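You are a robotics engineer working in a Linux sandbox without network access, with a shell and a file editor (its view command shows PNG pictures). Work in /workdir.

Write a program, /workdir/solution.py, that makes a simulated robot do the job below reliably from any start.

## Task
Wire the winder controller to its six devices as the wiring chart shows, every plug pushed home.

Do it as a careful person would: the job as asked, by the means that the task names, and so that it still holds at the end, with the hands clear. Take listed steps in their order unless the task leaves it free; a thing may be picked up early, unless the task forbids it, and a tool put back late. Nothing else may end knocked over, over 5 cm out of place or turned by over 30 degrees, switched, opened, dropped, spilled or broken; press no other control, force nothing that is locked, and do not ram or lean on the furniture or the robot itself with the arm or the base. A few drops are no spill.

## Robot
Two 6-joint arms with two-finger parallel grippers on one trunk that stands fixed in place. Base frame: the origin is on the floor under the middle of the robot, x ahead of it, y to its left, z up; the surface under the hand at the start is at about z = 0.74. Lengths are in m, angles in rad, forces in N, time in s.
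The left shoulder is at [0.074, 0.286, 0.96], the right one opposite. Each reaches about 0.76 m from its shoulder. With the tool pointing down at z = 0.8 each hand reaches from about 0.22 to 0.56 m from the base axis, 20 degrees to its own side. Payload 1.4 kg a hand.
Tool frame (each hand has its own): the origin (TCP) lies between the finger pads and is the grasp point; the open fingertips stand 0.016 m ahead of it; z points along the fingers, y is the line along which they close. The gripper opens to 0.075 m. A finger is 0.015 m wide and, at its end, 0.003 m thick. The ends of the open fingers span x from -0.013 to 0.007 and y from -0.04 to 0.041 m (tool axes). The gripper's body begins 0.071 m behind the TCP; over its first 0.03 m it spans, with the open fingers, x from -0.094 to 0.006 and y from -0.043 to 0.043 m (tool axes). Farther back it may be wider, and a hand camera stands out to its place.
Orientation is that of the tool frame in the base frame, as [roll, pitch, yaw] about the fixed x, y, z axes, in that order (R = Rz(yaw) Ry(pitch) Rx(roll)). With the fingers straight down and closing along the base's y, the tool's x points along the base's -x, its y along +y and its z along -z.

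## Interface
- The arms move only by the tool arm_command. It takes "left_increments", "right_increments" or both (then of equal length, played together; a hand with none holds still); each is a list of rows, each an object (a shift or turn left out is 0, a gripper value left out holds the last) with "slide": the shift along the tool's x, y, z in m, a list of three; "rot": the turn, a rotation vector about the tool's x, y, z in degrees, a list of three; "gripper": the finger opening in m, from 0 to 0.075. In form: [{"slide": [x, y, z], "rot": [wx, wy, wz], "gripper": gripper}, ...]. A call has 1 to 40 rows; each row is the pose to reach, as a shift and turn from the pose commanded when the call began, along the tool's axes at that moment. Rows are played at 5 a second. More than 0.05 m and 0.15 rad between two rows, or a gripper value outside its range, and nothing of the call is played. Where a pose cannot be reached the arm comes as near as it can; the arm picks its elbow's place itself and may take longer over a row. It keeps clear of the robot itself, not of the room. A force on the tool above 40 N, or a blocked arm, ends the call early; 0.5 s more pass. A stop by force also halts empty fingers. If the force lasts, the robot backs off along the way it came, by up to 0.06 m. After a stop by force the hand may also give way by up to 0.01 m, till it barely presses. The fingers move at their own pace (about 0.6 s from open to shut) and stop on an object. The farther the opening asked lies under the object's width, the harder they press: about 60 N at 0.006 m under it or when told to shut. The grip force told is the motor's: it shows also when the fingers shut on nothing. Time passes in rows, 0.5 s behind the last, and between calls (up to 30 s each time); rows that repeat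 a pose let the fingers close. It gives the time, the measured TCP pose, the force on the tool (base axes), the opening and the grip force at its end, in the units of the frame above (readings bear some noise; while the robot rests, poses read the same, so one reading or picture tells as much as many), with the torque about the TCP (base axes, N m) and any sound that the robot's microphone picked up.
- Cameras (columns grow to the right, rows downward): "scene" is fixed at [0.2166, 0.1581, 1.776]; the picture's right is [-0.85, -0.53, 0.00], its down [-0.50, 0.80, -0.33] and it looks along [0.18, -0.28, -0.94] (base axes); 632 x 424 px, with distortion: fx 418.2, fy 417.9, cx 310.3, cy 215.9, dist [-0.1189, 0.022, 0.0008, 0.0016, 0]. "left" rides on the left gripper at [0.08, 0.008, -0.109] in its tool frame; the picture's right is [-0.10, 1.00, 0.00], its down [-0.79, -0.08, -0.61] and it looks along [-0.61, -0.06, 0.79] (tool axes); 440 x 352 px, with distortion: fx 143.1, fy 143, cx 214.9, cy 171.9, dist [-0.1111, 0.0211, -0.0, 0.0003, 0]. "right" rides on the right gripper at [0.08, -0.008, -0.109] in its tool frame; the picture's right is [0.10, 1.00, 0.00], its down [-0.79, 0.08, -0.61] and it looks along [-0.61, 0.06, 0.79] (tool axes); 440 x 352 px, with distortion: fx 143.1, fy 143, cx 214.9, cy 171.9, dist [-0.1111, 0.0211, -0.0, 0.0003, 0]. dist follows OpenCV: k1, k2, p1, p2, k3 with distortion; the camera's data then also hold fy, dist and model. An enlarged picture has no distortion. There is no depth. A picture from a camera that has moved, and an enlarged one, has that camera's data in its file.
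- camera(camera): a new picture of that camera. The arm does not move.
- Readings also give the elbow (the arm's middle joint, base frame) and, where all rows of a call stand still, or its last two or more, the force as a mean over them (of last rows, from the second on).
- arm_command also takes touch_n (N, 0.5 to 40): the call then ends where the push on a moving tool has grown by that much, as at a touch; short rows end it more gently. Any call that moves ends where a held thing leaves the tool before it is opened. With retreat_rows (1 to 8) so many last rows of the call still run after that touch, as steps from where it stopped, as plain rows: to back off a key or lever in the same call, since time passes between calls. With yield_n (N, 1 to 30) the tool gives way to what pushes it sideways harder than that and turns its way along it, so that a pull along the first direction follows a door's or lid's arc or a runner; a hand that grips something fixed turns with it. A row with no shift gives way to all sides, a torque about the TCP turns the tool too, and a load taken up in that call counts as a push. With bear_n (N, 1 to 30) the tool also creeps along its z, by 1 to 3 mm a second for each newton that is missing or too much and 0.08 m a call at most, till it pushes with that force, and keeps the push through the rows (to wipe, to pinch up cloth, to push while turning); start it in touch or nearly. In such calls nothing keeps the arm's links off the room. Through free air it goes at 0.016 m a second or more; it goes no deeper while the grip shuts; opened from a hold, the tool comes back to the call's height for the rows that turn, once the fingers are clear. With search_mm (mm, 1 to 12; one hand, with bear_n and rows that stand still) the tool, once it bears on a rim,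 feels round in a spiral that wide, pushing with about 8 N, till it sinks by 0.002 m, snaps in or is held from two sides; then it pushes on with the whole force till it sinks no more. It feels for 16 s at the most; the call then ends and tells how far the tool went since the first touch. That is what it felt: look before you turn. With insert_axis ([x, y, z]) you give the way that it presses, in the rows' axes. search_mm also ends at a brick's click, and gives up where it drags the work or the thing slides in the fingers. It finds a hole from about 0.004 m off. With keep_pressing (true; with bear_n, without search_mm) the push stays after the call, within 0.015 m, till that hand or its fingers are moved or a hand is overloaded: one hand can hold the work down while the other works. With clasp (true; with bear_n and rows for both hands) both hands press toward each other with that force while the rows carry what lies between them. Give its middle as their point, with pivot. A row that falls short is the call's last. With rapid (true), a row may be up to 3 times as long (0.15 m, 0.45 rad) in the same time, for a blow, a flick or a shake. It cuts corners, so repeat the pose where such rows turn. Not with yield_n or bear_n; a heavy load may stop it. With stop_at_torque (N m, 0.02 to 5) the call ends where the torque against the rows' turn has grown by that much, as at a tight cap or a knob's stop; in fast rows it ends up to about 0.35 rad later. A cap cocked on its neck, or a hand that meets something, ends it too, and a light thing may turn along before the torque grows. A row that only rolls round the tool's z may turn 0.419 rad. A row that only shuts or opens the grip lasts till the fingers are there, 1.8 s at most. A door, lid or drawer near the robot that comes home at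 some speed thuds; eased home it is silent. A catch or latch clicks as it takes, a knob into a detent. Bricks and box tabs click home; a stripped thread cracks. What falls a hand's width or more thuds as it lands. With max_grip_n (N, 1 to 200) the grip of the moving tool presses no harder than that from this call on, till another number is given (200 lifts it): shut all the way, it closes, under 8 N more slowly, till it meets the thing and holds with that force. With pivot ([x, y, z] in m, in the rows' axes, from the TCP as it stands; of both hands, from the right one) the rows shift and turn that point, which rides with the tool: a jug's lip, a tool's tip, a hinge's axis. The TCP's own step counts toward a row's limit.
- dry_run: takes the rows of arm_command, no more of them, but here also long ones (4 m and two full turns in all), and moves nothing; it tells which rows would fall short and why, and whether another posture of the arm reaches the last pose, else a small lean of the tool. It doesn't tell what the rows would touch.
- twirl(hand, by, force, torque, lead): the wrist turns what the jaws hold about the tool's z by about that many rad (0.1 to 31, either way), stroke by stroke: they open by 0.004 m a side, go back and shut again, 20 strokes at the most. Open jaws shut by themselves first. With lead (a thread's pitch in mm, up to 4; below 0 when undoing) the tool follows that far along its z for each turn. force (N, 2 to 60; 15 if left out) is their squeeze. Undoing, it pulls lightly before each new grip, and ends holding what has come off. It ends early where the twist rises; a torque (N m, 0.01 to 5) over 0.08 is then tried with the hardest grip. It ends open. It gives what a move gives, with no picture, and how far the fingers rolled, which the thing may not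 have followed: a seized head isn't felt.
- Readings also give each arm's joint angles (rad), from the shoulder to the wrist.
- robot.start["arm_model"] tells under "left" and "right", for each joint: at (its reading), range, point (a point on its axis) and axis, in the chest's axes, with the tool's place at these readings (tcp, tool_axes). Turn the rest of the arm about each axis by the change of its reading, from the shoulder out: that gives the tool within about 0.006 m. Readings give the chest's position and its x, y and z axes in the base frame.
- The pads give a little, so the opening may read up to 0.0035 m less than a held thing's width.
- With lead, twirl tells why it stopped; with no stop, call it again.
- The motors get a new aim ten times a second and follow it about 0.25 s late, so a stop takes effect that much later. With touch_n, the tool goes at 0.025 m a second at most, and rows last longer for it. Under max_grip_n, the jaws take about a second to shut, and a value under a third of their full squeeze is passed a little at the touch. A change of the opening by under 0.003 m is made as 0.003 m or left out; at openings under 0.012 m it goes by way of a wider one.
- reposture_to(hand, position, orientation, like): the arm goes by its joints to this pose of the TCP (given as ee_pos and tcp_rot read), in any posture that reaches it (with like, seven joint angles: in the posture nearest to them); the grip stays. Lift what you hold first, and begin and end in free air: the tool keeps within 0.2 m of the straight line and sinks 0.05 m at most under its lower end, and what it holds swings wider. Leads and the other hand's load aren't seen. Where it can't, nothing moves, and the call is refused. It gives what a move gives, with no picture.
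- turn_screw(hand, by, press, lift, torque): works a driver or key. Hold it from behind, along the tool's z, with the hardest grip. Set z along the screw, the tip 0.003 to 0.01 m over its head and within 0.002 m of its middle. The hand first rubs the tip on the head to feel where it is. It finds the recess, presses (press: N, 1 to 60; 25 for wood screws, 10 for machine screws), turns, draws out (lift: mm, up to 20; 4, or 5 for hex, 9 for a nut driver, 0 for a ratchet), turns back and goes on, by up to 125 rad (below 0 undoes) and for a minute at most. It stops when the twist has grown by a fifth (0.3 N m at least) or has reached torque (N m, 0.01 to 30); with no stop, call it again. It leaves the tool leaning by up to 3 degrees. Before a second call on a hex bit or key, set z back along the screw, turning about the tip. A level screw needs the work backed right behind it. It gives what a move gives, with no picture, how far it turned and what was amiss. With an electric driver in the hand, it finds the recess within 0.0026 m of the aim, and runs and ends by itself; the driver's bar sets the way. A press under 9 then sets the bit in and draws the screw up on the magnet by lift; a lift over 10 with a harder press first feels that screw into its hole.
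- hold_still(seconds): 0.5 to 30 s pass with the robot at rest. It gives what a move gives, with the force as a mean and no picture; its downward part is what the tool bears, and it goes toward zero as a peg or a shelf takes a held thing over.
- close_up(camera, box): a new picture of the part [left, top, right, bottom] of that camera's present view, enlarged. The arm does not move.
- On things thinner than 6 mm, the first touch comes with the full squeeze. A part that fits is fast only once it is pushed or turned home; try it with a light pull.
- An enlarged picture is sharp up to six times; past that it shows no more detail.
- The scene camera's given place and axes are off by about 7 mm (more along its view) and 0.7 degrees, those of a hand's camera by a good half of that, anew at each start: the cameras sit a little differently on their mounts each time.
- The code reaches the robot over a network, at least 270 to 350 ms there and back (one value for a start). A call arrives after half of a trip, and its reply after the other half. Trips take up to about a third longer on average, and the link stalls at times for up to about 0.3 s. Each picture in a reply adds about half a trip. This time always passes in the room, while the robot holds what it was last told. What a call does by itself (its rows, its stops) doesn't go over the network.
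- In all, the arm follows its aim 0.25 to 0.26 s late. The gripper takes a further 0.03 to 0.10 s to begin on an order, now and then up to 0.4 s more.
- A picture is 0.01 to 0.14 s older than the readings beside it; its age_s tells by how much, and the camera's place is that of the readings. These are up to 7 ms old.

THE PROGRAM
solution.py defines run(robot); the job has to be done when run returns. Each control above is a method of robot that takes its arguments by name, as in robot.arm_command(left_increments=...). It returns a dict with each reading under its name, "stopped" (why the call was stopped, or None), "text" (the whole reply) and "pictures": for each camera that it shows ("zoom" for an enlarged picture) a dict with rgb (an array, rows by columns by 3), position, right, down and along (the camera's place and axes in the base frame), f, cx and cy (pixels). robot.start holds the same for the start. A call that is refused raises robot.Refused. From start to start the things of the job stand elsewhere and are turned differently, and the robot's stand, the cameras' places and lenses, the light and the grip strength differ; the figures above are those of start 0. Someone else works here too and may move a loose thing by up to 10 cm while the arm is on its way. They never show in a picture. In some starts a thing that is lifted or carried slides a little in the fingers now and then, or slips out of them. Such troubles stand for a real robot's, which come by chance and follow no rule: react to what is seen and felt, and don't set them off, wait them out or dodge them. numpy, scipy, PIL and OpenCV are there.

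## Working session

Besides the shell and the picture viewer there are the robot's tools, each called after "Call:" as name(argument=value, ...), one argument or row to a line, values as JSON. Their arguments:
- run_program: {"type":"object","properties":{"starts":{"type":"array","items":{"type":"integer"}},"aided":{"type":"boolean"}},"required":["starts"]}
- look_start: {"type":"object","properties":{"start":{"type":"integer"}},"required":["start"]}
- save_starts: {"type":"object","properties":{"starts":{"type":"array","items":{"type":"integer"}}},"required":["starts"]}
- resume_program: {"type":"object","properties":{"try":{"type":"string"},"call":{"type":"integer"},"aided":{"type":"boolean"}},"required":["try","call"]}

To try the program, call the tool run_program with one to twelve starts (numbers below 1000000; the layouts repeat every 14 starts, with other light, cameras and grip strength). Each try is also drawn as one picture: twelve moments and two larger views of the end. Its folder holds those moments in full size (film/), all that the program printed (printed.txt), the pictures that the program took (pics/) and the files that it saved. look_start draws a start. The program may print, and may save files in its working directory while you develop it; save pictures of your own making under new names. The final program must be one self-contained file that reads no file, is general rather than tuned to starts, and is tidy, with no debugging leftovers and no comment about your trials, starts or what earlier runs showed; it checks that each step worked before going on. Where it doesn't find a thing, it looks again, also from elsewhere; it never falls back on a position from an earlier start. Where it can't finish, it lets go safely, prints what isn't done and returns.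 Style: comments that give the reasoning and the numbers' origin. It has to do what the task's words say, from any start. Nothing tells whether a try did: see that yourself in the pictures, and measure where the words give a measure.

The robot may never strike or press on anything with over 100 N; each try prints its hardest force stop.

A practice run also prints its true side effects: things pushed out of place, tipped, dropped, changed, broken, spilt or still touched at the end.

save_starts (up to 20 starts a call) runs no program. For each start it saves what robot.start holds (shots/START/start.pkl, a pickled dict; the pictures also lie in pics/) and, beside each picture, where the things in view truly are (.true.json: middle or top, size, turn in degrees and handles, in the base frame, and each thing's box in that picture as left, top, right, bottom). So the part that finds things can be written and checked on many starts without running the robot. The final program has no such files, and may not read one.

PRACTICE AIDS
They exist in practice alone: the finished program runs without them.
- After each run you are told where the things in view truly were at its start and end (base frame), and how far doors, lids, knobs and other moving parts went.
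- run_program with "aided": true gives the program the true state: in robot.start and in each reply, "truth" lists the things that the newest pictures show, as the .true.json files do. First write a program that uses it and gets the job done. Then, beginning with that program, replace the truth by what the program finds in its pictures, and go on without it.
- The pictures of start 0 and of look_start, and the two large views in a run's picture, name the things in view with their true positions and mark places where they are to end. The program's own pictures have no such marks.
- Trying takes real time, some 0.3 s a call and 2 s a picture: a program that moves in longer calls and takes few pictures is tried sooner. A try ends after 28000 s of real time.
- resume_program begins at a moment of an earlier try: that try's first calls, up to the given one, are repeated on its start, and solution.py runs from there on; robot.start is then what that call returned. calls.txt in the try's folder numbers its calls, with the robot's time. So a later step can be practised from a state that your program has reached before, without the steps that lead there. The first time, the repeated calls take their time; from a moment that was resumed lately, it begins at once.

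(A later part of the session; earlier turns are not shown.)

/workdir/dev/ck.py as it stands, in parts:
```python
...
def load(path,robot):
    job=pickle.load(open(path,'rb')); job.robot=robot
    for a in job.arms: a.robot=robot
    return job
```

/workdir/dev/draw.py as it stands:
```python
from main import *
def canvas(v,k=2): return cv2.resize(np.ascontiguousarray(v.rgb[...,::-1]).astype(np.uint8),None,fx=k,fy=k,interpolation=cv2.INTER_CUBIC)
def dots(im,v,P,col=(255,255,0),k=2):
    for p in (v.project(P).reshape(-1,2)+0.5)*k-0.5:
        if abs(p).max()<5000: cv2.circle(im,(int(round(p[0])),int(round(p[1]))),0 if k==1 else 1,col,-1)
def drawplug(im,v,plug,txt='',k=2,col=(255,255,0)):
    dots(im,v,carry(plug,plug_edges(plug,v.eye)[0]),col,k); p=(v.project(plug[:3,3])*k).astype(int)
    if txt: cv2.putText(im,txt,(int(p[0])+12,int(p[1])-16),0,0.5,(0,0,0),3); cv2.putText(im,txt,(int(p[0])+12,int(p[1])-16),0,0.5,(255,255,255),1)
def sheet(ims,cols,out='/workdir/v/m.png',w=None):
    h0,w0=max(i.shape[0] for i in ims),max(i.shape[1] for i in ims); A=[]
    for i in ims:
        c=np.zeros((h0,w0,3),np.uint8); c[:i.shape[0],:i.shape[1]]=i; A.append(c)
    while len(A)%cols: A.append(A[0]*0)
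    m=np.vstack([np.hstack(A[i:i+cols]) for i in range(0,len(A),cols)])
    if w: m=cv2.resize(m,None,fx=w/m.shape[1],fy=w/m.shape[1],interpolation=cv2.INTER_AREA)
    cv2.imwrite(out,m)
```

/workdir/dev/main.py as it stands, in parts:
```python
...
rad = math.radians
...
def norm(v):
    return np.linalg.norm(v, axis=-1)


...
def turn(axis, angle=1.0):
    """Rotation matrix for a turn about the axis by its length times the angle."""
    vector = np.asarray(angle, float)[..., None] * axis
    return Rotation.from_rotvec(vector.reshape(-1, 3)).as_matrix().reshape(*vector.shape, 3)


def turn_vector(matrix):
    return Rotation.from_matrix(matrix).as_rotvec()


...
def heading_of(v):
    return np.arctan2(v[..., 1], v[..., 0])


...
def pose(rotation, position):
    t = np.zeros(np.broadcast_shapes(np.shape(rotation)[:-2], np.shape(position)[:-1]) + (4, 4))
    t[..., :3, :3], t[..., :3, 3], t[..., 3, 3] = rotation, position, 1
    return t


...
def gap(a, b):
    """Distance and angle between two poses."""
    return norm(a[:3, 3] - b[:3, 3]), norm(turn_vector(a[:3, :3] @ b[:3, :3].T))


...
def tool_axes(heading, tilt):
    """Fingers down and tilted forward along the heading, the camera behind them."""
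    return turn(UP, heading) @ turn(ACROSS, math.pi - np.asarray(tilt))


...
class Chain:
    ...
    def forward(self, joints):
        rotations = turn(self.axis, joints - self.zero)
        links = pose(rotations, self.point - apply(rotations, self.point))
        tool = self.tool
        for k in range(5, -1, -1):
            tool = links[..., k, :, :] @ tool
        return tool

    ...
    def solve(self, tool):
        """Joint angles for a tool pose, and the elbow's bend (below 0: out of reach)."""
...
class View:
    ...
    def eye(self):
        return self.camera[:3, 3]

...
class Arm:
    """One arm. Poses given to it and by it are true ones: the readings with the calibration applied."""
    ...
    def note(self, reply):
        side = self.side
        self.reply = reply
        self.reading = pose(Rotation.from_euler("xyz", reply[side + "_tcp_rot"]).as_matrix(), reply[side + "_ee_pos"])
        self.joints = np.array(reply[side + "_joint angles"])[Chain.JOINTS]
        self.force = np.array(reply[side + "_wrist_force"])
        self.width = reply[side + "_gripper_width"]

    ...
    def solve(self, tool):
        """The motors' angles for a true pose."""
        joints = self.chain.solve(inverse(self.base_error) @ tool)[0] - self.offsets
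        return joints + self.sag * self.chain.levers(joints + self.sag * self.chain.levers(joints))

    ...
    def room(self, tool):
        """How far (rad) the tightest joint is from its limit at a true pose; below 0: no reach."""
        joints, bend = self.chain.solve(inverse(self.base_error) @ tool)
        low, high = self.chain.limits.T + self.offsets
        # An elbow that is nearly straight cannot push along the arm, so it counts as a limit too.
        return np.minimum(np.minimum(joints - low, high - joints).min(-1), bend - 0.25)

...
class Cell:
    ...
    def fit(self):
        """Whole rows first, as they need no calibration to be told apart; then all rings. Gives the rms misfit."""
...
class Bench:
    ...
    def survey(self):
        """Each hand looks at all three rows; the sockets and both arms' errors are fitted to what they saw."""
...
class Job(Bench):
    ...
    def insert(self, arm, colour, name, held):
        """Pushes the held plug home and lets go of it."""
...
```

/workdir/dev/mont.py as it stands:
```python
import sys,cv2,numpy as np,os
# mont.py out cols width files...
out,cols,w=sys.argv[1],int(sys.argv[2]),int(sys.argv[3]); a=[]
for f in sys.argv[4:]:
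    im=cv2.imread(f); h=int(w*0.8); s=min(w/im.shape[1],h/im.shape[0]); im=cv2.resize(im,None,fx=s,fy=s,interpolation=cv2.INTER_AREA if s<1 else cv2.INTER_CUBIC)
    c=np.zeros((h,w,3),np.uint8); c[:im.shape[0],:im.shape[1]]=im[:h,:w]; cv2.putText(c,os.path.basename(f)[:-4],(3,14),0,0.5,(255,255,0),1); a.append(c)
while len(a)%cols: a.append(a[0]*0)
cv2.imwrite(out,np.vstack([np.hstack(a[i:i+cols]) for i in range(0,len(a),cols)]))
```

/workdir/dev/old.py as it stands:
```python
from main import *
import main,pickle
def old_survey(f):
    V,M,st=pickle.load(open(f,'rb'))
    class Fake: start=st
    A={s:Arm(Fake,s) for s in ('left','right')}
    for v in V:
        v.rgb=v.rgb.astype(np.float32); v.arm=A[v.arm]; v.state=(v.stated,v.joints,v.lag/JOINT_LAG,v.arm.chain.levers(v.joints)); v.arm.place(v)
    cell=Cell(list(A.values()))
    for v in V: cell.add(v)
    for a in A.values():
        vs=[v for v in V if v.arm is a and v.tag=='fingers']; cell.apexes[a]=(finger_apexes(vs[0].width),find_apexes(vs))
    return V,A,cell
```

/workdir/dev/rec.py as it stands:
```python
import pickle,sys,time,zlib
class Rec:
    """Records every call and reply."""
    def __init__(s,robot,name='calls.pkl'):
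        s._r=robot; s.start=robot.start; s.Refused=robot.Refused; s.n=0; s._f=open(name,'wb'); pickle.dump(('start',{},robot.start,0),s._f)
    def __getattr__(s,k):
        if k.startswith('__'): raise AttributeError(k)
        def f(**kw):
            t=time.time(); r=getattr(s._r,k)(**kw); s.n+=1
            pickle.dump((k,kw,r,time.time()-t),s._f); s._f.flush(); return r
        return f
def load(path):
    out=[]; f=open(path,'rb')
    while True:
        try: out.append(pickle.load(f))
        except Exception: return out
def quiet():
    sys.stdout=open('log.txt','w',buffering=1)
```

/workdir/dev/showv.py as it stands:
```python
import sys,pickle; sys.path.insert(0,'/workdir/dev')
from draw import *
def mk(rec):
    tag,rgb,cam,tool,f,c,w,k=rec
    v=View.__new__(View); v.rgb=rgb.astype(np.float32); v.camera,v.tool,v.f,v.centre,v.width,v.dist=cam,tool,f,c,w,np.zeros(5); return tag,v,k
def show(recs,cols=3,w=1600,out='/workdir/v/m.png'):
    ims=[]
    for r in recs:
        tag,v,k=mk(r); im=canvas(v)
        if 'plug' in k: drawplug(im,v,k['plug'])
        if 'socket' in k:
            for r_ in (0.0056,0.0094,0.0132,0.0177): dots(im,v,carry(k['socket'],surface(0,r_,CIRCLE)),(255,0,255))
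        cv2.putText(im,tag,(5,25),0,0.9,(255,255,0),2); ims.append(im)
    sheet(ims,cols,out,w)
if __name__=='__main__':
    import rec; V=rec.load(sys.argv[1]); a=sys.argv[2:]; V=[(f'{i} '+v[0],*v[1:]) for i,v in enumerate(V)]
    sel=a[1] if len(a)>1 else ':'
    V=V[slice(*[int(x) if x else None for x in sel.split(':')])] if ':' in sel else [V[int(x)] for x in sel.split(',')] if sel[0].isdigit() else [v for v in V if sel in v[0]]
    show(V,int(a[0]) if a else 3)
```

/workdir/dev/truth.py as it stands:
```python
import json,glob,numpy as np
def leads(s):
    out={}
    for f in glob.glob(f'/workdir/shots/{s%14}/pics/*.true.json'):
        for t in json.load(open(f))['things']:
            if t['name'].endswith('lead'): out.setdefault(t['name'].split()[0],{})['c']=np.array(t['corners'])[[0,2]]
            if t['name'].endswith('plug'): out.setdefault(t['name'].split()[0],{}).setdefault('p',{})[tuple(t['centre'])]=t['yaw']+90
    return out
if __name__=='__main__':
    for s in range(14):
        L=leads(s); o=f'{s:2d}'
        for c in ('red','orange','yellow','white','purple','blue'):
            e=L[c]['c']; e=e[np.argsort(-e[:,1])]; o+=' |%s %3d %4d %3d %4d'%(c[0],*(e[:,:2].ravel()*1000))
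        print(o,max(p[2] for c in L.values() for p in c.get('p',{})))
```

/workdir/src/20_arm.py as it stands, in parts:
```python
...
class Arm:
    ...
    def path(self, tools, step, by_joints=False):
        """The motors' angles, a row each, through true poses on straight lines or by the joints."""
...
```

View /workdir/v/m.png

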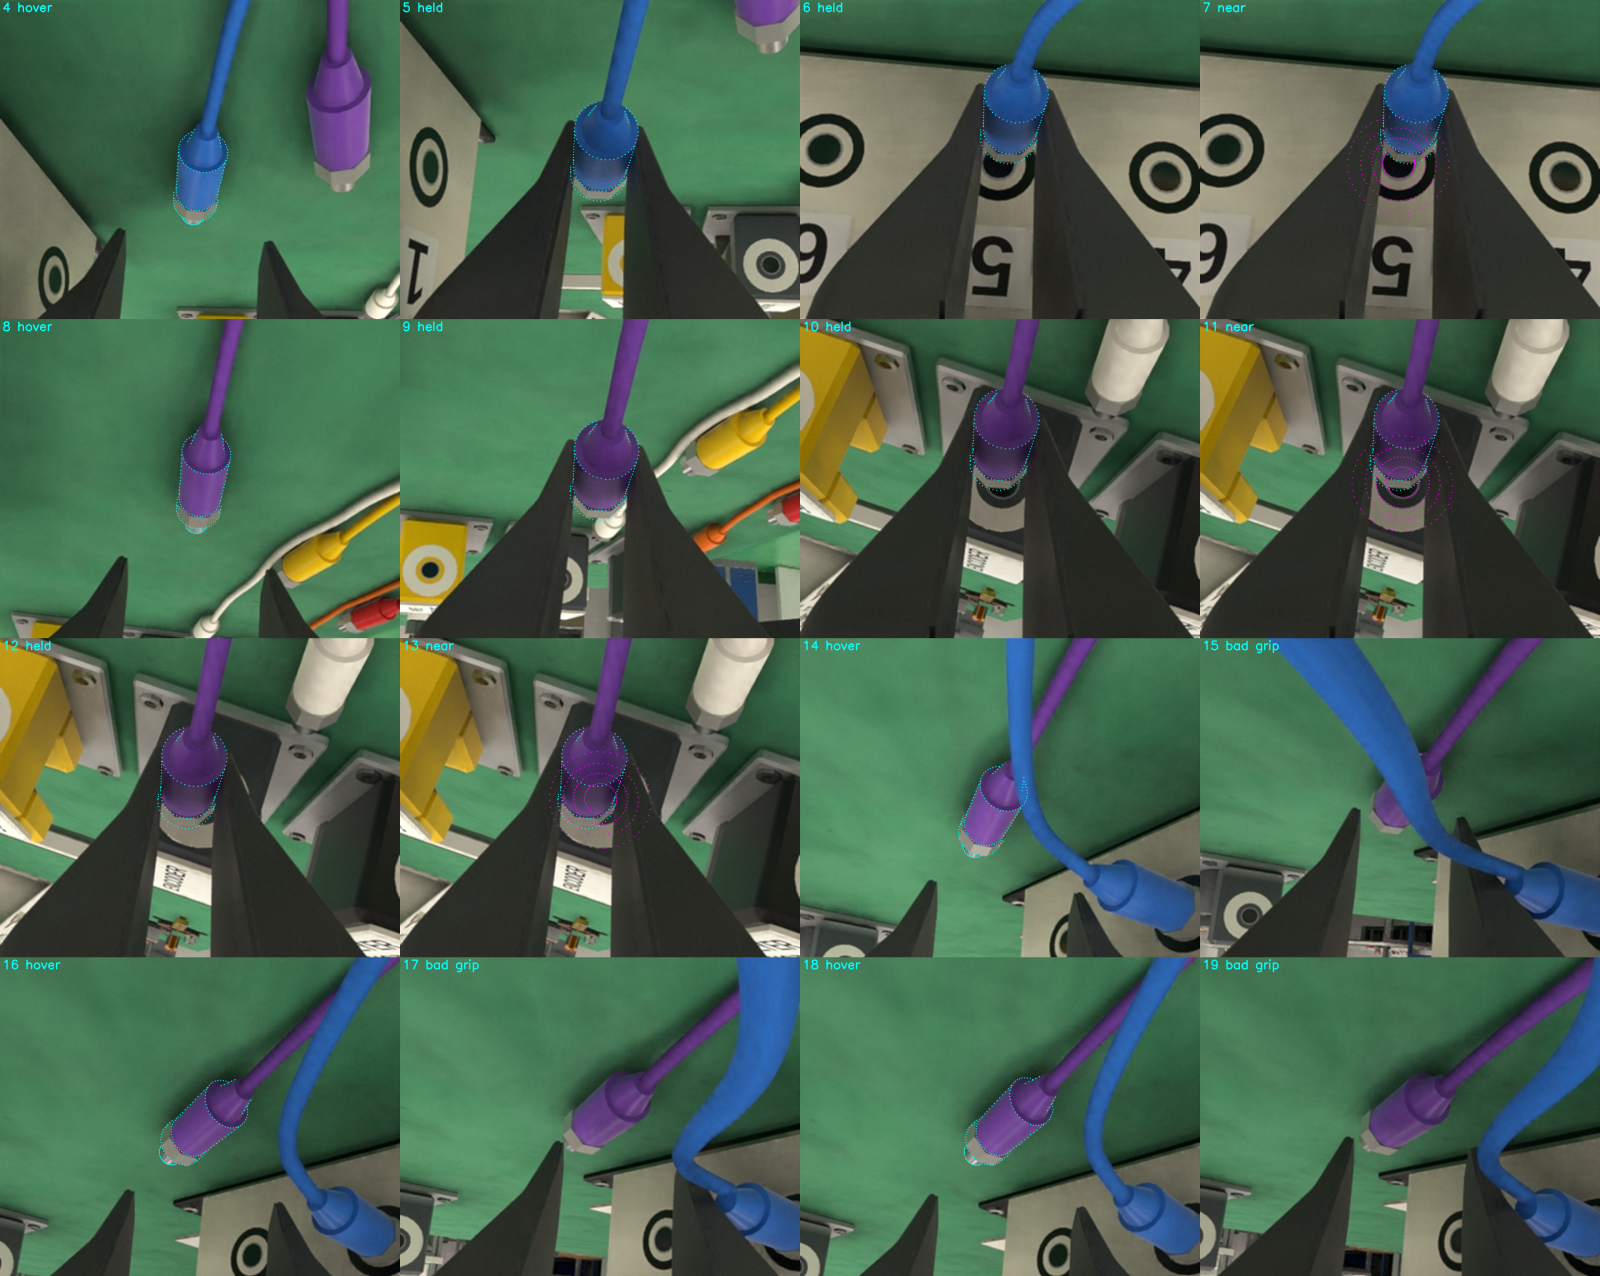

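View /workdir/runs/015_start0/film.png

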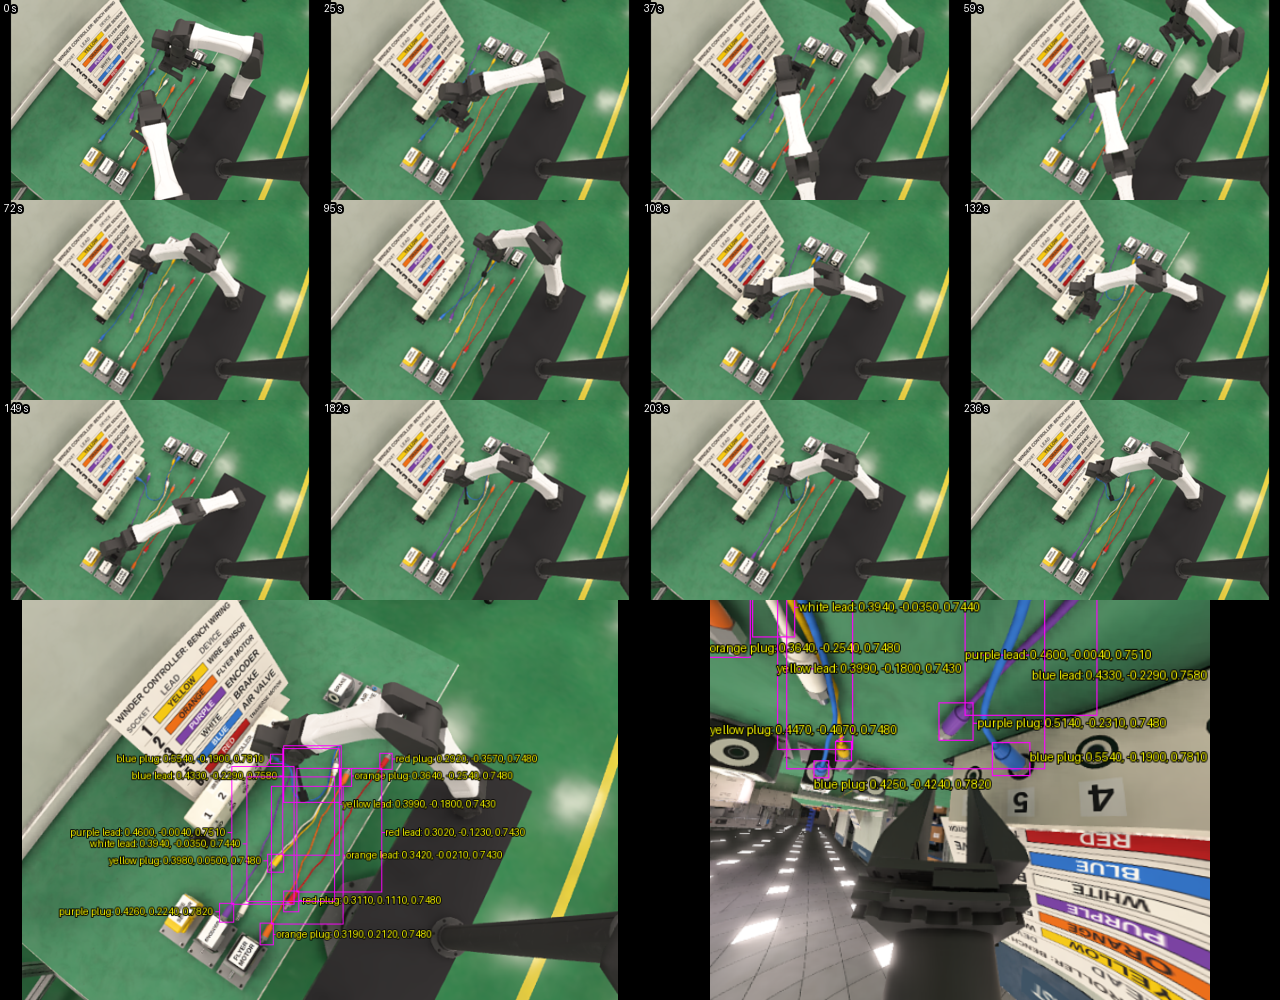

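```bash
cd /workdir && python3 dev/showv.py runs/015_start5/views.pkl 6 10:40; cp v/m.png v/m1.png; python3 dev/mont.py v/m2.png 3 530 runs/015_start5/film/*.png; ls runs/015_start5/film
```

```text
00_0s.png
01_24s.png
02_46s.png
03_70s.png
04_88s.png
05_134s.png
06_167s.png
07_211s.png
08_248s.png
09_296s.png
10_373s.png
11_434s.png
```

View /workdir/v/m1.png

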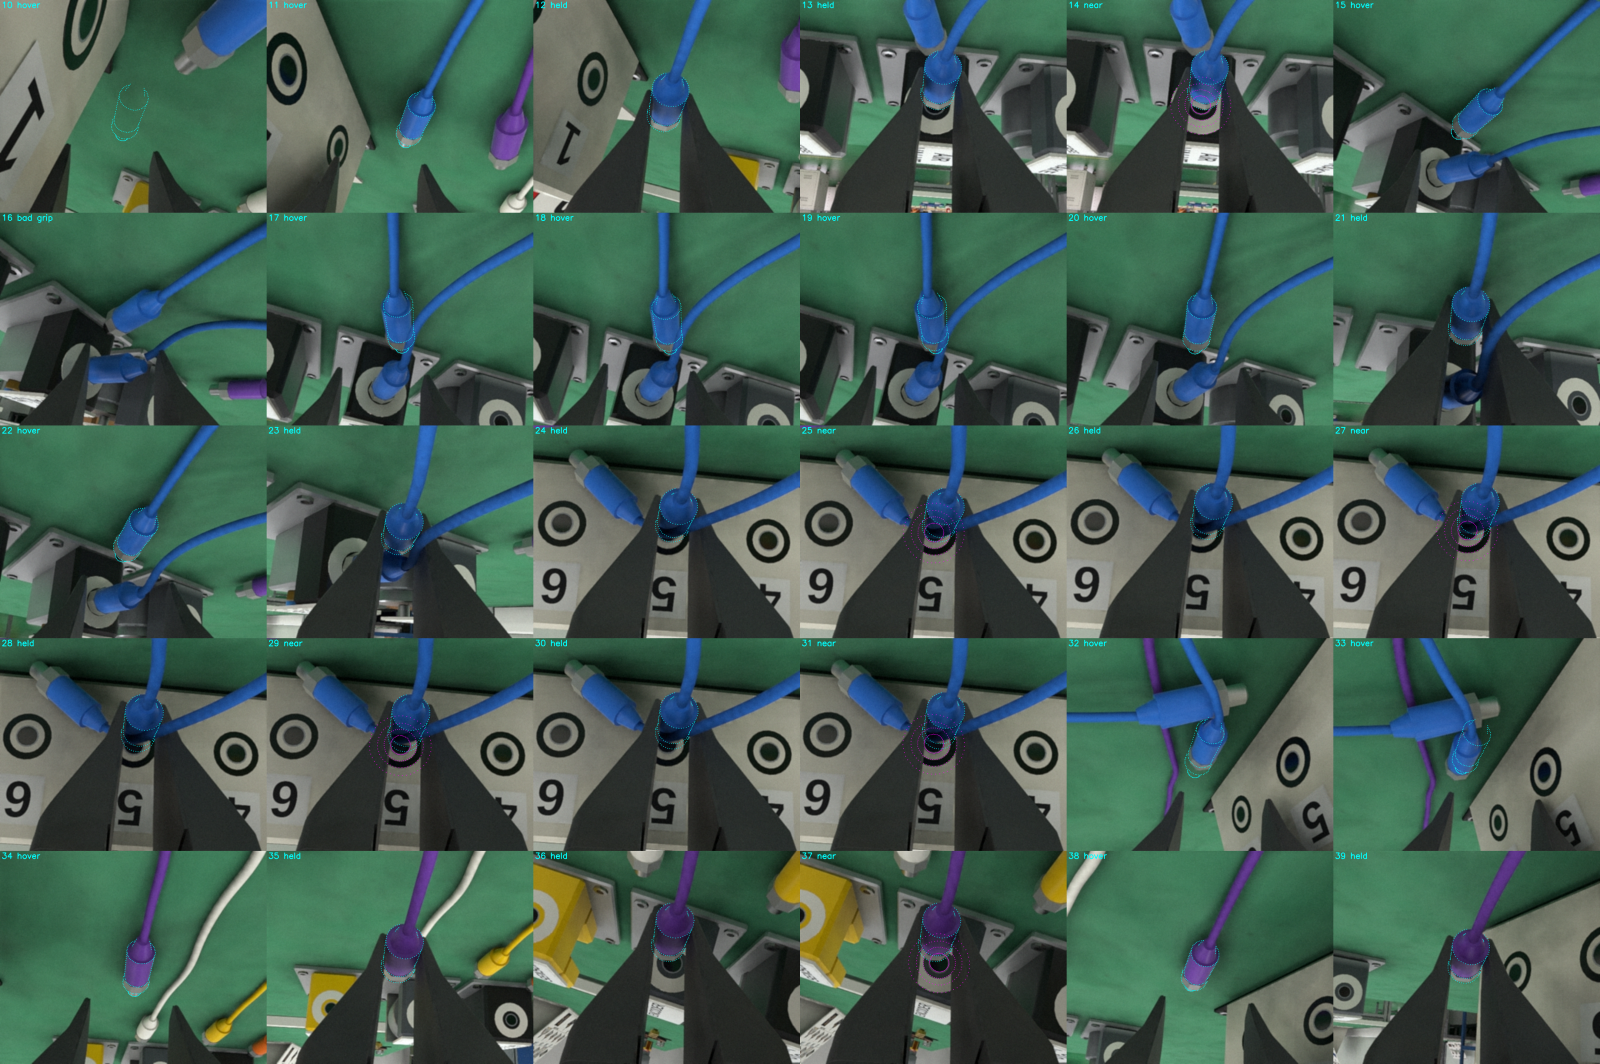

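View /workdir/v/m2.png

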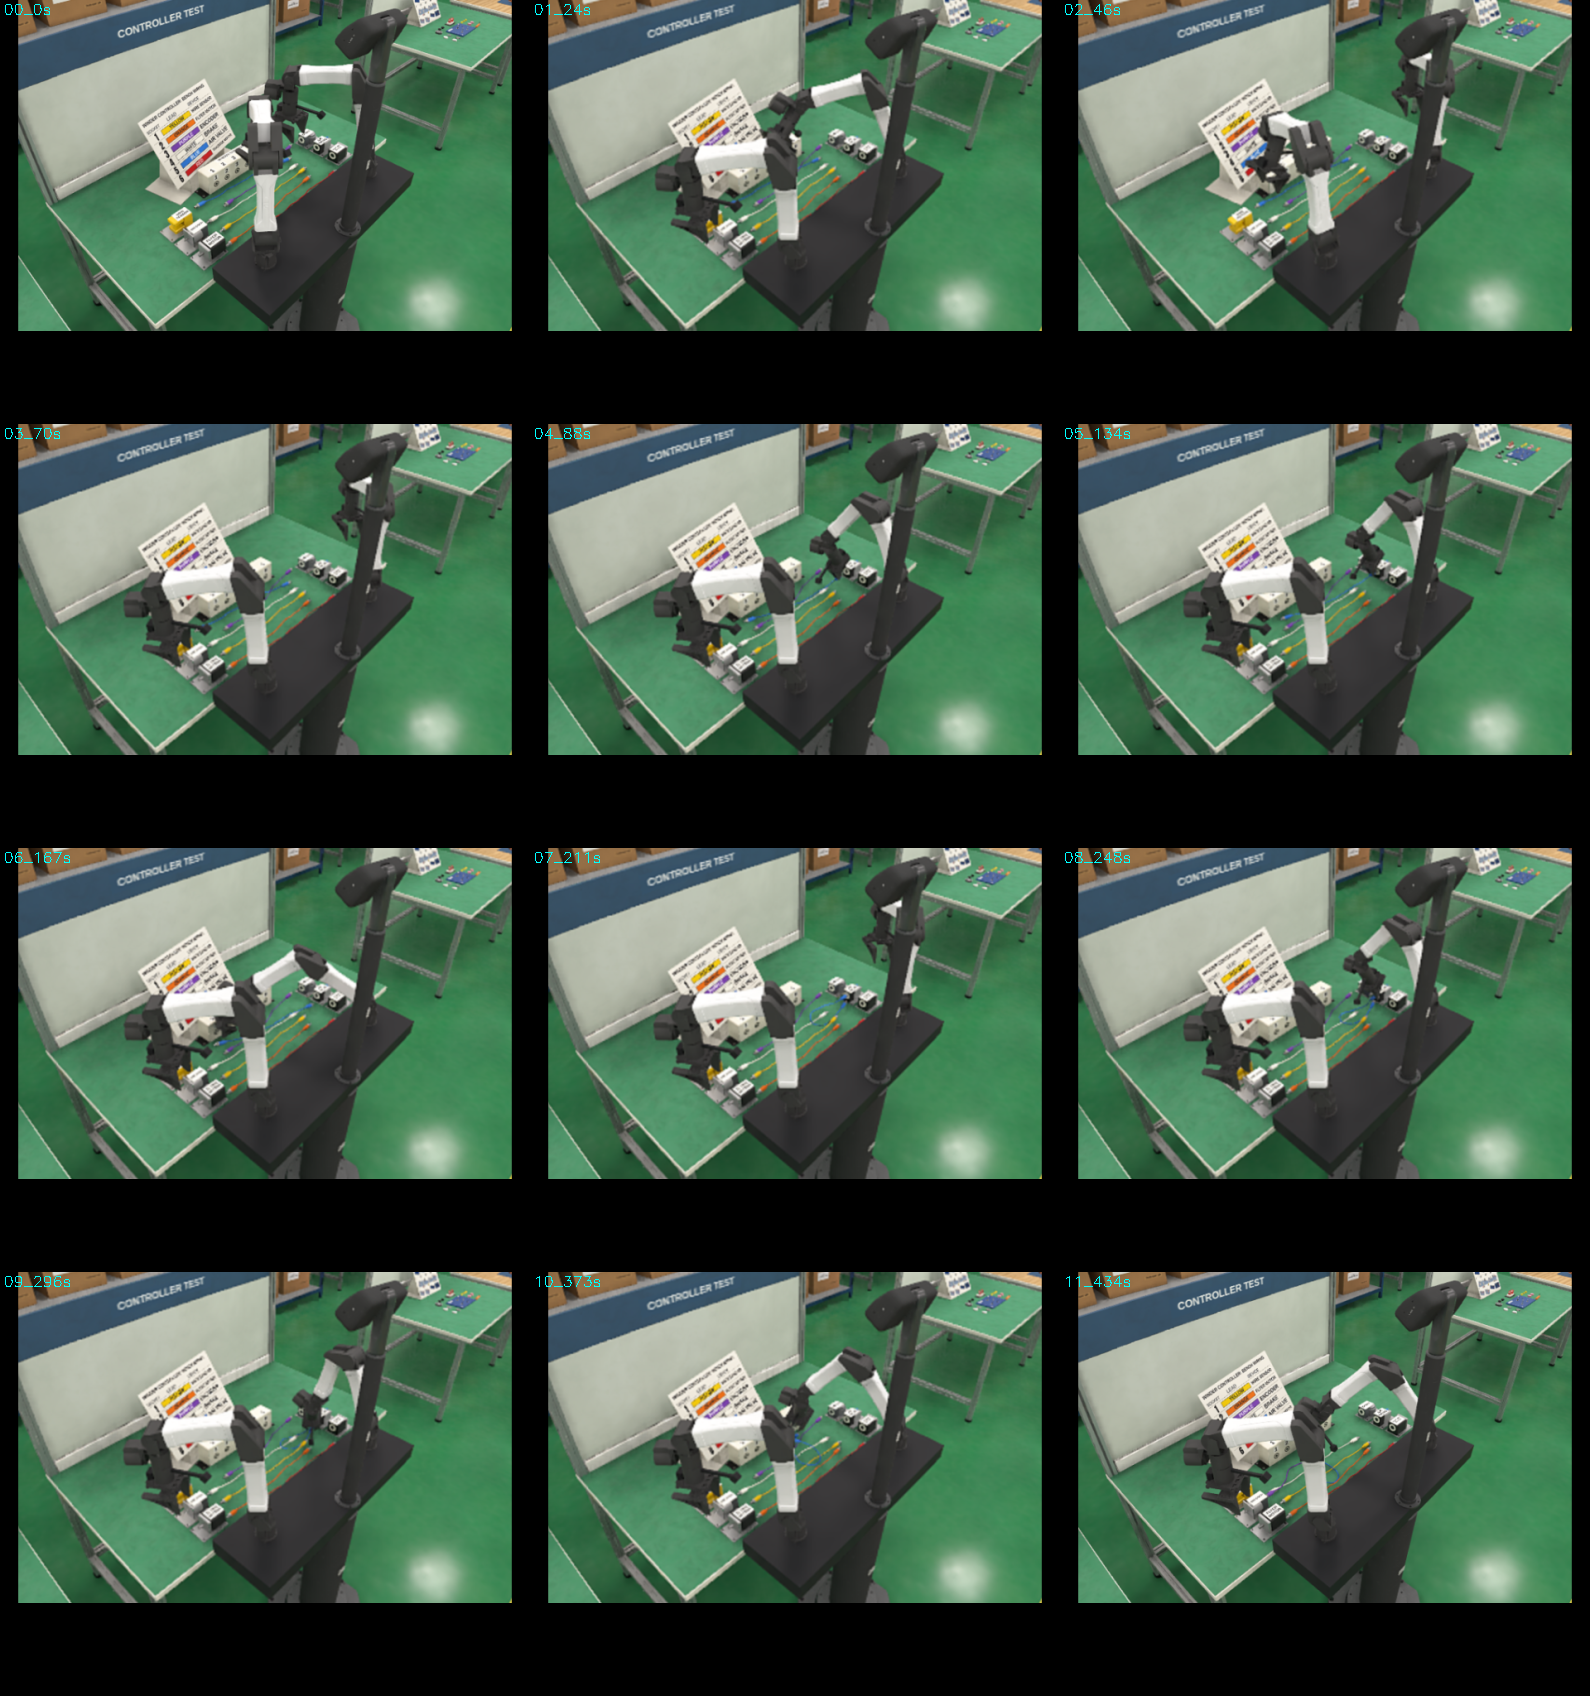

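```bash
cd /workdir && cat > dev/t24.py <<'EOF'
import sys,pickle; sys.path.insert(0,'dev')
from old import *
import truth,rec
CH={'yellow':(0,'left',2),'orange':(1,'left',0),'purple':(2,'left',1),'white':(3,'right',0),'blue':(4,'right',1),'red':(5,'right',2)}
cen={0:(0.570,-0.100),5:(0.524,-0.057)}
for s in (3,9):
    V,A,cell=old_survey(f'runs/007_start{s}/survey.pkl'); cell.fit(); cen[s]=cell.rows['controller'][:2]
print(cen)
DEV={'left':[(0.233,0.325),(0.143,0.325),(0.053,0.325)],'right':[(0.057,-0.324),(0.147,-0.324),(0.237,-0.324)]}
for s in cen:
    L=truth.leads(s); print('layout',s)
    for c,(k,row,j) in CH.items():
        e=L[c]['c']; e=e[np.argsort(-e[:,1])][:,:2]; e=np.c_[cen[s][0]-e[:,0],e[:,1]-cen[s][1]+[0.027,-0.027]]
        nat,oth=(e[0],e[1]) if row=='left' else (e[1],e[0]); d=np.array(DEV[row][j]); w=oth-d; f=d+w*min(1,0.466/norm(w))
        print('  %-7s socket y %4d  natural %s  other %s -> %s'%(c,150-60*k,(nat*1000).round(),(oth*1000).round(),(f*1000).round()))
C=rec.load('runs/015_start0/calls.pkl'); t=0;o=''
for k,kw,r,dt in C[1:62]:
    if k=='arm_command':
        n=len(kw.get('right_increments',kw.get('left_increments'))); o+=f"[{n}r +{r['time']-t-n*0.2:.1f}s {dt:.0f}] "; t=r['time']
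    else: o+=f'p{dt:.0f} '
print(o)
EOF
python3 dev/t24.py
```

```text
{0: (0.57, -0.1), 5: (0.524, -0.057), 3: array([ 0.51057362, -0.05054555]), 9: array([ 0.47283033, -0.10554834])}
layout 0
  yellow  socket y  150  natural [166. 152.]  other [ 124. -313.] -> [ 105. -138.]
  orange  socket y   90  natural [248. 312.]  other [ 209. -154.] -> [ 210. -140.]
  purple  socket y   30  natural [ 97. 108.]  other [   3. -349.] -> [  48. -131.]
  white   socket y  -30  natural [ 151. -168.]  other [167. 299.] -> [138. 135.]
  blue    socket y  -90  natural [  52. -184.]  other [ 34. 283.] -> [ 62. 134.]
  red     socket y -150  natural [ 277. -257.]  other [260. 211.] -> [257. 142.]
layout 5
  yellow  socket y  150  natural [188. 278.]  other [ 182. -189.] -> [ 166. -127.]
  orange  socket y   90  natural [254. 311.]  other [ 234. -157.] -> [ 234. -141.]
  purple  socket y   30  natural [ 95. 178.]  other [  30. -282.] -> [  58. -133.]
  white   socket y  -30  natural [ 136. -183.]  other [121. 284.] -> [106. 139.]
  blue    socket y  -90  natural [  77. -200.]  other [ 22. 263.] -> [ 50. 132.]
  red     socket y -150  natural [ 291. -266.]  other [279. 202.] -> [274. 141.]
layout 3
  yellow  socket y  150  natural [157. 183.]  other [ 110. -282.] -> [  96. -139.]
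  orange  socket y   90  natural [185. 285.]  other [ 196. -182.] -> [ 199. -140.]
  purple  socket y   30  natural [ 73. 164.]  other [  10. -300.] -> [  46. -131.]
  white   socket y  -30  natural [  55. -168.]  other [ 47. 299.] -> [ 49. 142.]
  blue    socket y  -90  natural [  14. -124.]  other [-22. 342.] -> [ 32. 128.]
  red     socket y -150  natural [ 206. -259.]  other [267. 204.] -> [263. 141.]
layout 9
  yellow  socket y  150  natural [202. 163.]  other [ 171. -304.] -> [ 139. -133.]
  orange  socket y   90  natural [253. 316.]  other [ 210. -150.] -> [ 210. -140.]
  purple  socket y   30  natural [ 92. 164.]  other [  10. -287.] -> [  44. -130.]
  white   socket y  -30  natural [  83. -211.]  other [117. 256.] -> [105. 140.]
  blue    socket y  -90  natural [  67. -135.]  other [ -1. 326.] -> [ 43. 130.]
  red     socket y -150  natural [ 296. -234.]  other [297. 234.] -> [287. 139.]
[13r +0.7s 9] [10r +0.9s 8] p2 p2 [6r +1.9s 5] p2 p3 [20r +2.1s 13] p3 p3 [7r +2.0s 7] p2 [26r +1.4s 12] p3 [22r +1.6s 8] [24r +0.9s 12] p3 p2 [14r +2.0s 8] p2 p2 [21r +1.9s 10] p2 p2 [9r +1.9s 5] p1 [18r +3.3s 10] p2 [7r +1.5s 6] p1 [9r +1.6s 6] p2 [12r +1.7s 6] [13r +0.9s 9] p2 [7r +1.5s 6] [1r +1.0s 5] [3r +0.9s 9] p3 [6r +1.5s 11] [3r +0.9s 8] p2 [28r +1.5s 35] [3r +0.8s 8] [5r +0.9s 9] [1r +1.2s 4] [2r +0.8s 2] [30r +1.0s 13] p2 [6r +1.4s 4] [1r +1.1s 4] [3r +0.9s 6] p2 [15r +1.4s 27] [3r +1.0s 11] p3 [28r +1.5s 25] [4r +0.8s 6] [6r +0.9s 6] [1r +1.0s 3] [2r +0.8s 2] 
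```

```bash
cd /workdir && cat > dev/t25.py <<'EOF'
import sys,pickle; sys.path.insert(0,'dev')
from main import *
import rec,ck
np.set_printoptions(precision=2,suppress=True,linewidth=220)
D=[];T=[]
def scan(path,a,cmd,show=True):
    C=rec.load(path)
    def jac(q):
        t0=a.chain.forward(q); t=a.chain.forward(q+1e-5*np.eye(6))
        return np.concatenate([(t[:,:3,3]-t0[:3,3]),turn_vector(t[:,:3,:3]@t0[:3,:3].T)],1).T/1e-5
    for i,(k,kw,r,_) in enumerate(C[1:]):
        if k!='arm_command' or 'right_increments' not in kw: continue
        row=kw['right_increments'][-1]; cmd=cmd@pose(turn(np.radians(row['rot'])),row['slide']); before=a.reading; a.note(r)
        rd=before if r['stopped'] else a.reading
        qc=a.chain.solve(cmd)[0]; q=a.chain.solve(rd)[0]; F=np.array(r.get('right_mean force',a.force)); tau=-jac(q).T@np.r_[F,r['right_torque']]
        if np.abs(qc-q).max()>0.1:
            print(i+1,'dq',(qc-q),'gap %.3f %.2f'%gap(cmd,rd),'tau',tau,'|F| %.1f'%norm(F),r.get('heard'),(r['stopped'] or '')[:50])
            if not r['stopped']: D.append(qc-q); T.append(tau)
            else: print([l for l in r['text'].split('\n') if not l.startswith(('left','right','chest'))])
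        if r['stopped']: cmd=a.reading.copy()
B=ck.load('runs/010_start0/near.ck',None); scan('runs/014_start0/calls.pkl',B.right,B.right.command)
for s in (0,5):
    st=rec.load(f'runs/015_start{s}/calls.pkl')[0][2]
    class F: start=st
    a=Arm(F,'right'); print('start',s); scan(f'runs/015_start{s}/calls.pkl',a,a.command)
D,T=np.array(D),np.array(T)
for j in range(6): print(j,np.polyfit(D[:,j],T[:,j],1),np.corrcoef(D[:,j],T[:,j])[0,1])
EOF
python3 dev/t25.py
```

```text
8 dq [-0.04 -0.01  0.   -0.04  0.13 -0.01] gap 0.038 0.14 tau [-2.95 -0.45 -0.77 -0.38  1.37  0.  ] |F| 8.3 None 
10 dq [-0.06 -0.01 -0.   -0.04  0.19 -0.  ] gap 0.054 0.21 tau [-4.46 -0.15 -0.05 -0.01  2.05 -0.03] |F| 11.7 None 
12 dq [-0.06 -0.01 -0.   -0.05  0.26  0.  ] gap 0.068 0.28 tau [-5.11 -1.01 -1.2  -0.52  2.49  0.1 ] |F| 13.8 snap 
14 dq [-0.08 -0.01 -0.01 -0.06  0.32  0.  ] gap 0.085 0.35 tau [-6.2  -0.89 -0.71 -0.16  3.03  0.03] |F| 16.2 None 
16 dq [-0.1  -0.01 -0.01 -0.07  0.38  0.  ] gap 0.102 0.42 tau [-7.04 -1.64 -2.5  -1.24  3.53  0.24] |F| 19.7 None 
18 dq [-0.11 -0.01 -0.02 -0.07  0.45  0.01] gap 0.119 0.49 tau [-8.72 -1.37 -1.53 -0.57  4.29  0.06] |F| 23.1 None 
20 dq [-0.13 -0.01 -0.02 -0.09  0.52  0.01] gap 0.136 0.57 tau [-9.8  -1.54 -1.82 -0.71  4.54 -0.13] |F| 26.9 None stopped in row 3 (right hand): the arm was blocked
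['time: 102.6', 'stops so far: 1', 'stopped in row 3 (right hand): the arm was blocked; the commanded pose is now the measured one']
start 0
43 dq [-0.04 -0.01 -0.   -0.02  0.13 -0.01] gap 0.038 0.14 tau [-2.93 -0.49  0.07  0.25  1.31 -0.1 ] |F| 7.9 None 
44 dq [-0.07  0.01 -0.03 -0.04  0.25 -0.01] gap 0.070 0.27 tau [-5.18 -0.94 -2.33 -1.35  2.36  0.1 ] |F| 15.8 snap 
57 dq [-0.02  0.   -0.05 -0.16  0.02 -0.  ] gap 0.065 0.22 tau [-1.02 -2.05 -5.09 -3.07  0.26  0.01] |F| 14.5 None 
58 dq [-0.03 -0.02 -0.09 -0.33  0.05  0.01] gap 0.131 0.44 tau [-1.54 -2.46 -8.3  -5.2   0.4   0.08] |F| 26.4 snap 
71 dq [ 0.04  0.   -0.04 -0.14 -0.08  0.  ] gap 0.064 0.21 tau [ 3.38 -1.23 -1.91 -1.48 -0.85 -0.03] |F| 8.6 None 
76 dq [ 0.04 -0.01 -0.02 -0.14 -0.06  0.01] gap 0.058 0.19 tau [ 3.06 -2.4  -4.01 -3.21 -0.7  -0.15] |F| 16.2 None 
77 dq [ 0.07 -0.02 -0.05 -0.26 -0.14  0.  ] gap 0.118 0.38 tau [ 5.47 -2.58 -4.29 -3.49 -1.46 -0.1 ] |F| 18.8 snap 
start 5
49 dq [-0.04 -0.01  0.01 -0.01  0.15 -0.  ] gap 0.038 0.16 tau [-3.31 -0.09  0.61  0.51  1.71 -0.09] |F| 10.4 None 
54 dq [-0.04 -0.01  0.01 -0.    0.14 -0.  ] gap 0.036 0.14 tau [-2.8   0.54  1.27  0.7   1.48 -0.13] |F| 8.9 None 
59 dq [-0.05 -0.01  0.   -0.01  0.16 -0.01] gap 0.042 0.16 tau [-3.45 -0.09  0.5   0.45  1.72 -0.1 ] |F| 10.9 None 
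65 dq [-0.04  0.    0.   -0.    0.15 -0.  ] gap 0.037 0.15 tau [-3.33  0.04  0.06  0.05  1.67 -0.01] |F| 10.4 None 
85 dq [-0.04 -0.01  0.   -0.    0.15 -0.  ] gap 0.038 0.15 tau [-3.44  0.1   0.57  0.4   1.76 -0.08] |F| 10.7 None 
86 dq [-0.06 -0.   -0.    0.01  0.27  0.  ] gap 0.066 0.28 tau [-5.48 -0.34  0.04  0.25  2.8   0.04] |F| 16.6 snap 
106 dq [-0.02  0.09  0.02 -0.1  -0.05  0.02] gap 0.027 0.06 tau [-1.41  7.14  1.89 -0.65 -0.72  0.34] |F| 33.7 None 
132 dq [ 0.   -0.16 -0.05  0.19  0.01  0.  ] gap 0.048 0.02 tau [ 0.09 -0.3  -0.26 -0.09 -0.17 -0.14] |F| 1.0 None stopped in row 3 (right hand): the force on the to
['time: 277.7', 'stops so far: 1, the hardest at 40 N', 'stopped in row 3 (right hand): the force on the tool passed its limit at 40 N (the readings are from after the stop); the commanded pose is now the measured one']
134 dq [ 0.46  0.1  -0.25 -0.15 -0.29 -0.8 ] gap 0.225 1.27 tau [ 0.71 -0.56 -0.38 -0.03 -0.07 -0.1 ] |F| 3.0 None stopped in row 3 (right hand): the force on the to
['time: 279.6', 'stops so far: 2, the hardest at 56 N', 'stopped in row 3 (right hand): the force on the tool passed its limit at 56 N (the readings are from after the stop); the commanded pose is now the measured one']
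150 dq [-0.04  0.   -0.05 -0.17  0.03  0.  ] gap 0.070 0.23 tau [-1.73 -0.57 -4.2  -2.42  0.48 -0.03] |F| 15.1 None 
155 dq [-0.04 -0.01 -0.05 -0.2   0.03  0.01] gap 0.079 0.27 tau [-1.81 -1.42 -4.96 -2.9   0.53 -0.  ] |F| 15.4 None 
160 dq [-0.04 -0.   -0.05 -0.2   0.03  0.01] gap 0.079 0.27 tau [-1.58 -0.68 -4.86 -3.01  0.44  0.14] |F| 17.1 None 
165 dq [-0.03 -0.03 -0.01 -0.1   0.    0.  ] gap 0.042 0.14 tau [-1.03 -0.6  -0.12  0.04  0.38 -0.14] |F| 3.2 None 
166 dq [-0.04 -0.01 -0.06 -0.18  0.03  0.01] gap 0.080 0.26 tau [-1.77 -1.59 -5.03 -2.91  0.49  0.05] |F| 15.2 None 
188 dq [ 0.02 -0.02 -0.03 -0.15 -0.05  0.  ] gap 0.063 0.21 tau [ 2.14 -2.8  -4.34 -3.52 -0.5  -0.21] |F| 16.6 None 
189 dq [ 0.05 -0.03 -0.05 -0.3  -0.11 -0.01] gap 0.123 0.41 tau [ 4.38 -3.52 -6.03 -5.2  -1.09 -0.17] |F| 25.9 None 
190 dq [ 0.05 -0.04 -0.04 -0.36 -0.14 -0.01] gap 0.137 0.47 tau [ 5.15  0.34 -1.5  -1.94 -1.35  0.19] |F| 13.8 None stopped in row 3 (right hand): the arm was blocked
['time: 399.9', 'stops so far: 3, the hardest at 56 N', 'stopped in row 3 (right hand): the arm was blocked; the commanded pose is now the measured one']
203 dq [-0.04 -0.   -0.05 -0.12  0.07 -0.01] gap 0.059 0.19 tau [-2.63 -0.91 -3.77 -2.44  0.63  0.09] |F| 14.2 None 
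204 dq [-0.06 -0.02 -0.07 -0.26  0.14 -0.02] gap 0.116 0.38 tau [-4.22 -2.75 -6.91 -4.28  1.12  0.22] |F| 22.8 snap 
0 [79.08  0.37] 0.9849242528052322
1 [78.99 -0.44] 0.8598246862181615
2 [90.72 -0.17] 0.949582453082766
3 [17.56  0.39] 0.9442819263234355
4 [9.72 0.05] 0.9930423109289255
5 [3.22 0.01] 0.19166707320193768
```

```bash
cd /workdir && cat > dev/t26.py <<'EOF'
import sys,pickle; sys.path.insert(0,'dev')
from main import *
import rec,ck
np.set_printoptions(precision=1,suppress=True,linewidth=220)
B=ck.load('runs/015_start0/survey.ck',None); a=B.right
xs=np.arange(0.18,0.62,0.05); ys=np.arange(0.3,-0.52,-0.1)
for tilt in (35,60,80):
    print('tilt',tilt,'z=1.26')
    for y in ys:
        P=np.array([[x,y,1.26] for x in xs]); T=pose(tool_axes(heading_of(P-a.chain.point[0]),np.full(len(xs),rad(tilt))),P); print('%5.1f'%y,a.room(T))
print(a.chain.point)
EOF
python3 dev/t26.py
```

```text
tilt 35 z=1.26
  0.3 [-2.1 -2.2 -2.3 -2.4 -2.6 -2.8 -3.1 -3.4 -3.7]
  0.2 [-1.5 -1.5 -1.6 -1.8 -2.  -2.2 -2.4 -2.7 -3. ]
  0.1 [-1.  -1.  -1.1 -1.3 -1.4 -1.6 -1.9 -2.1 -2.4]
 -0.0 [-0.6 -0.7 -0.8 -0.9 -1.1 -1.2 -1.5 -1.7 -2. ]
 -0.1 [-0.5 -0.5 -0.5 -0.6 -0.8 -1.  -1.2 -1.4 -1.7]
 -0.2 [-0.7 -0.6 -0.5 -0.5 -0.6 -0.8 -1.  -1.3 -1.6]
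 -0.3 [-0.8 -0.7 -0.6 -0.5 -0.6 -0.8 -1.  -1.2 -1.5]
 -0.4 [-0.7 -0.6 -0.5 -0.5 -0.7 -0.8 -1.  -1.3 -1.6]
 -0.5 [-0.5 -0.5 -0.5 -0.7 -0.8 -1.  -1.2 -1.5 -1.7]
tilt 60 z=1.26
  0.3 [-1.1 -1.1 -1.2 -1.4 -1.5 -1.7 -1.9 -2.1 -2.4]
  0.2 [-0.5 -0.6 -0.7 -0.8 -1.  -1.1 -1.3 -1.6 -1.8]
  0.1 [ 0.2 -0.  -0.3 -0.4 -0.5 -0.7 -0.9 -1.1 -1.3]
 -0.0 [ 0.3  0.4  0.4  0.3 -0.1 -0.4 -0.6 -0.8 -1. ]
 -0.1 [ 0.2  0.3  0.3  0.4  0.4  0.1 -0.3 -0.5 -0.8]
 -0.2 [ 0.   0.1  0.2  0.3  0.4  0.4  0.  -0.4 -0.6]
 -0.3 [-0.1  0.1  0.2  0.3  0.3  0.4  0.1 -0.4 -0.6]
 -0.4 [ 0.   0.2  0.2  0.3  0.4  0.3 -0.  -0.4 -0.6]
 -0.5 [ 0.2  0.3  0.3  0.4  0.4  0.1 -0.3 -0.5 -0.8]
tilt 80 z=1.26
  0.3 [-0.3 -0.4 -0.5 -0.6 -0.8 -0.9 -1.1 -1.3 -1.6]
  0.2 [ 0.6  0.5  0.4  0.3 -0.3 -0.4 -0.6 -0.8 -1. ]
  0.1 [ 1.   0.9  0.9  0.8  0.6  0.4  0.1 -0.4 -0.6]
 -0.0 [ 0.9  1.   1.   1.   0.9  0.8  0.6  0.3 -0.3]
 -0.1 [0.7 0.8 0.9 1.  1.  1.  0.8 0.6 0.3]
 -0.2 [0.4 0.6 0.8 0.9 1.  1.  0.9 0.8 0.5]
 -0.3 [-1.8  0.6  0.7  0.8  0.9  1.   1.   0.8  0.6]
 -0.4 [0.5 0.6 0.8 0.9 1.  1.  0.9 0.8 0.5]
 -0.5 [0.7 0.8 0.9 1.  1.  1.  0.8 0.6 0.3]
[[ 0.1 -0.3  0.9]
 [ 0.1 -0.3  1. ]
 [ 0.1 -0.3  1.2]
 [ 0.4 -0.2  1.3]
 [ 0.4 -0.2  1.2]
 [ 0.4 -0.2  1.2]]
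```

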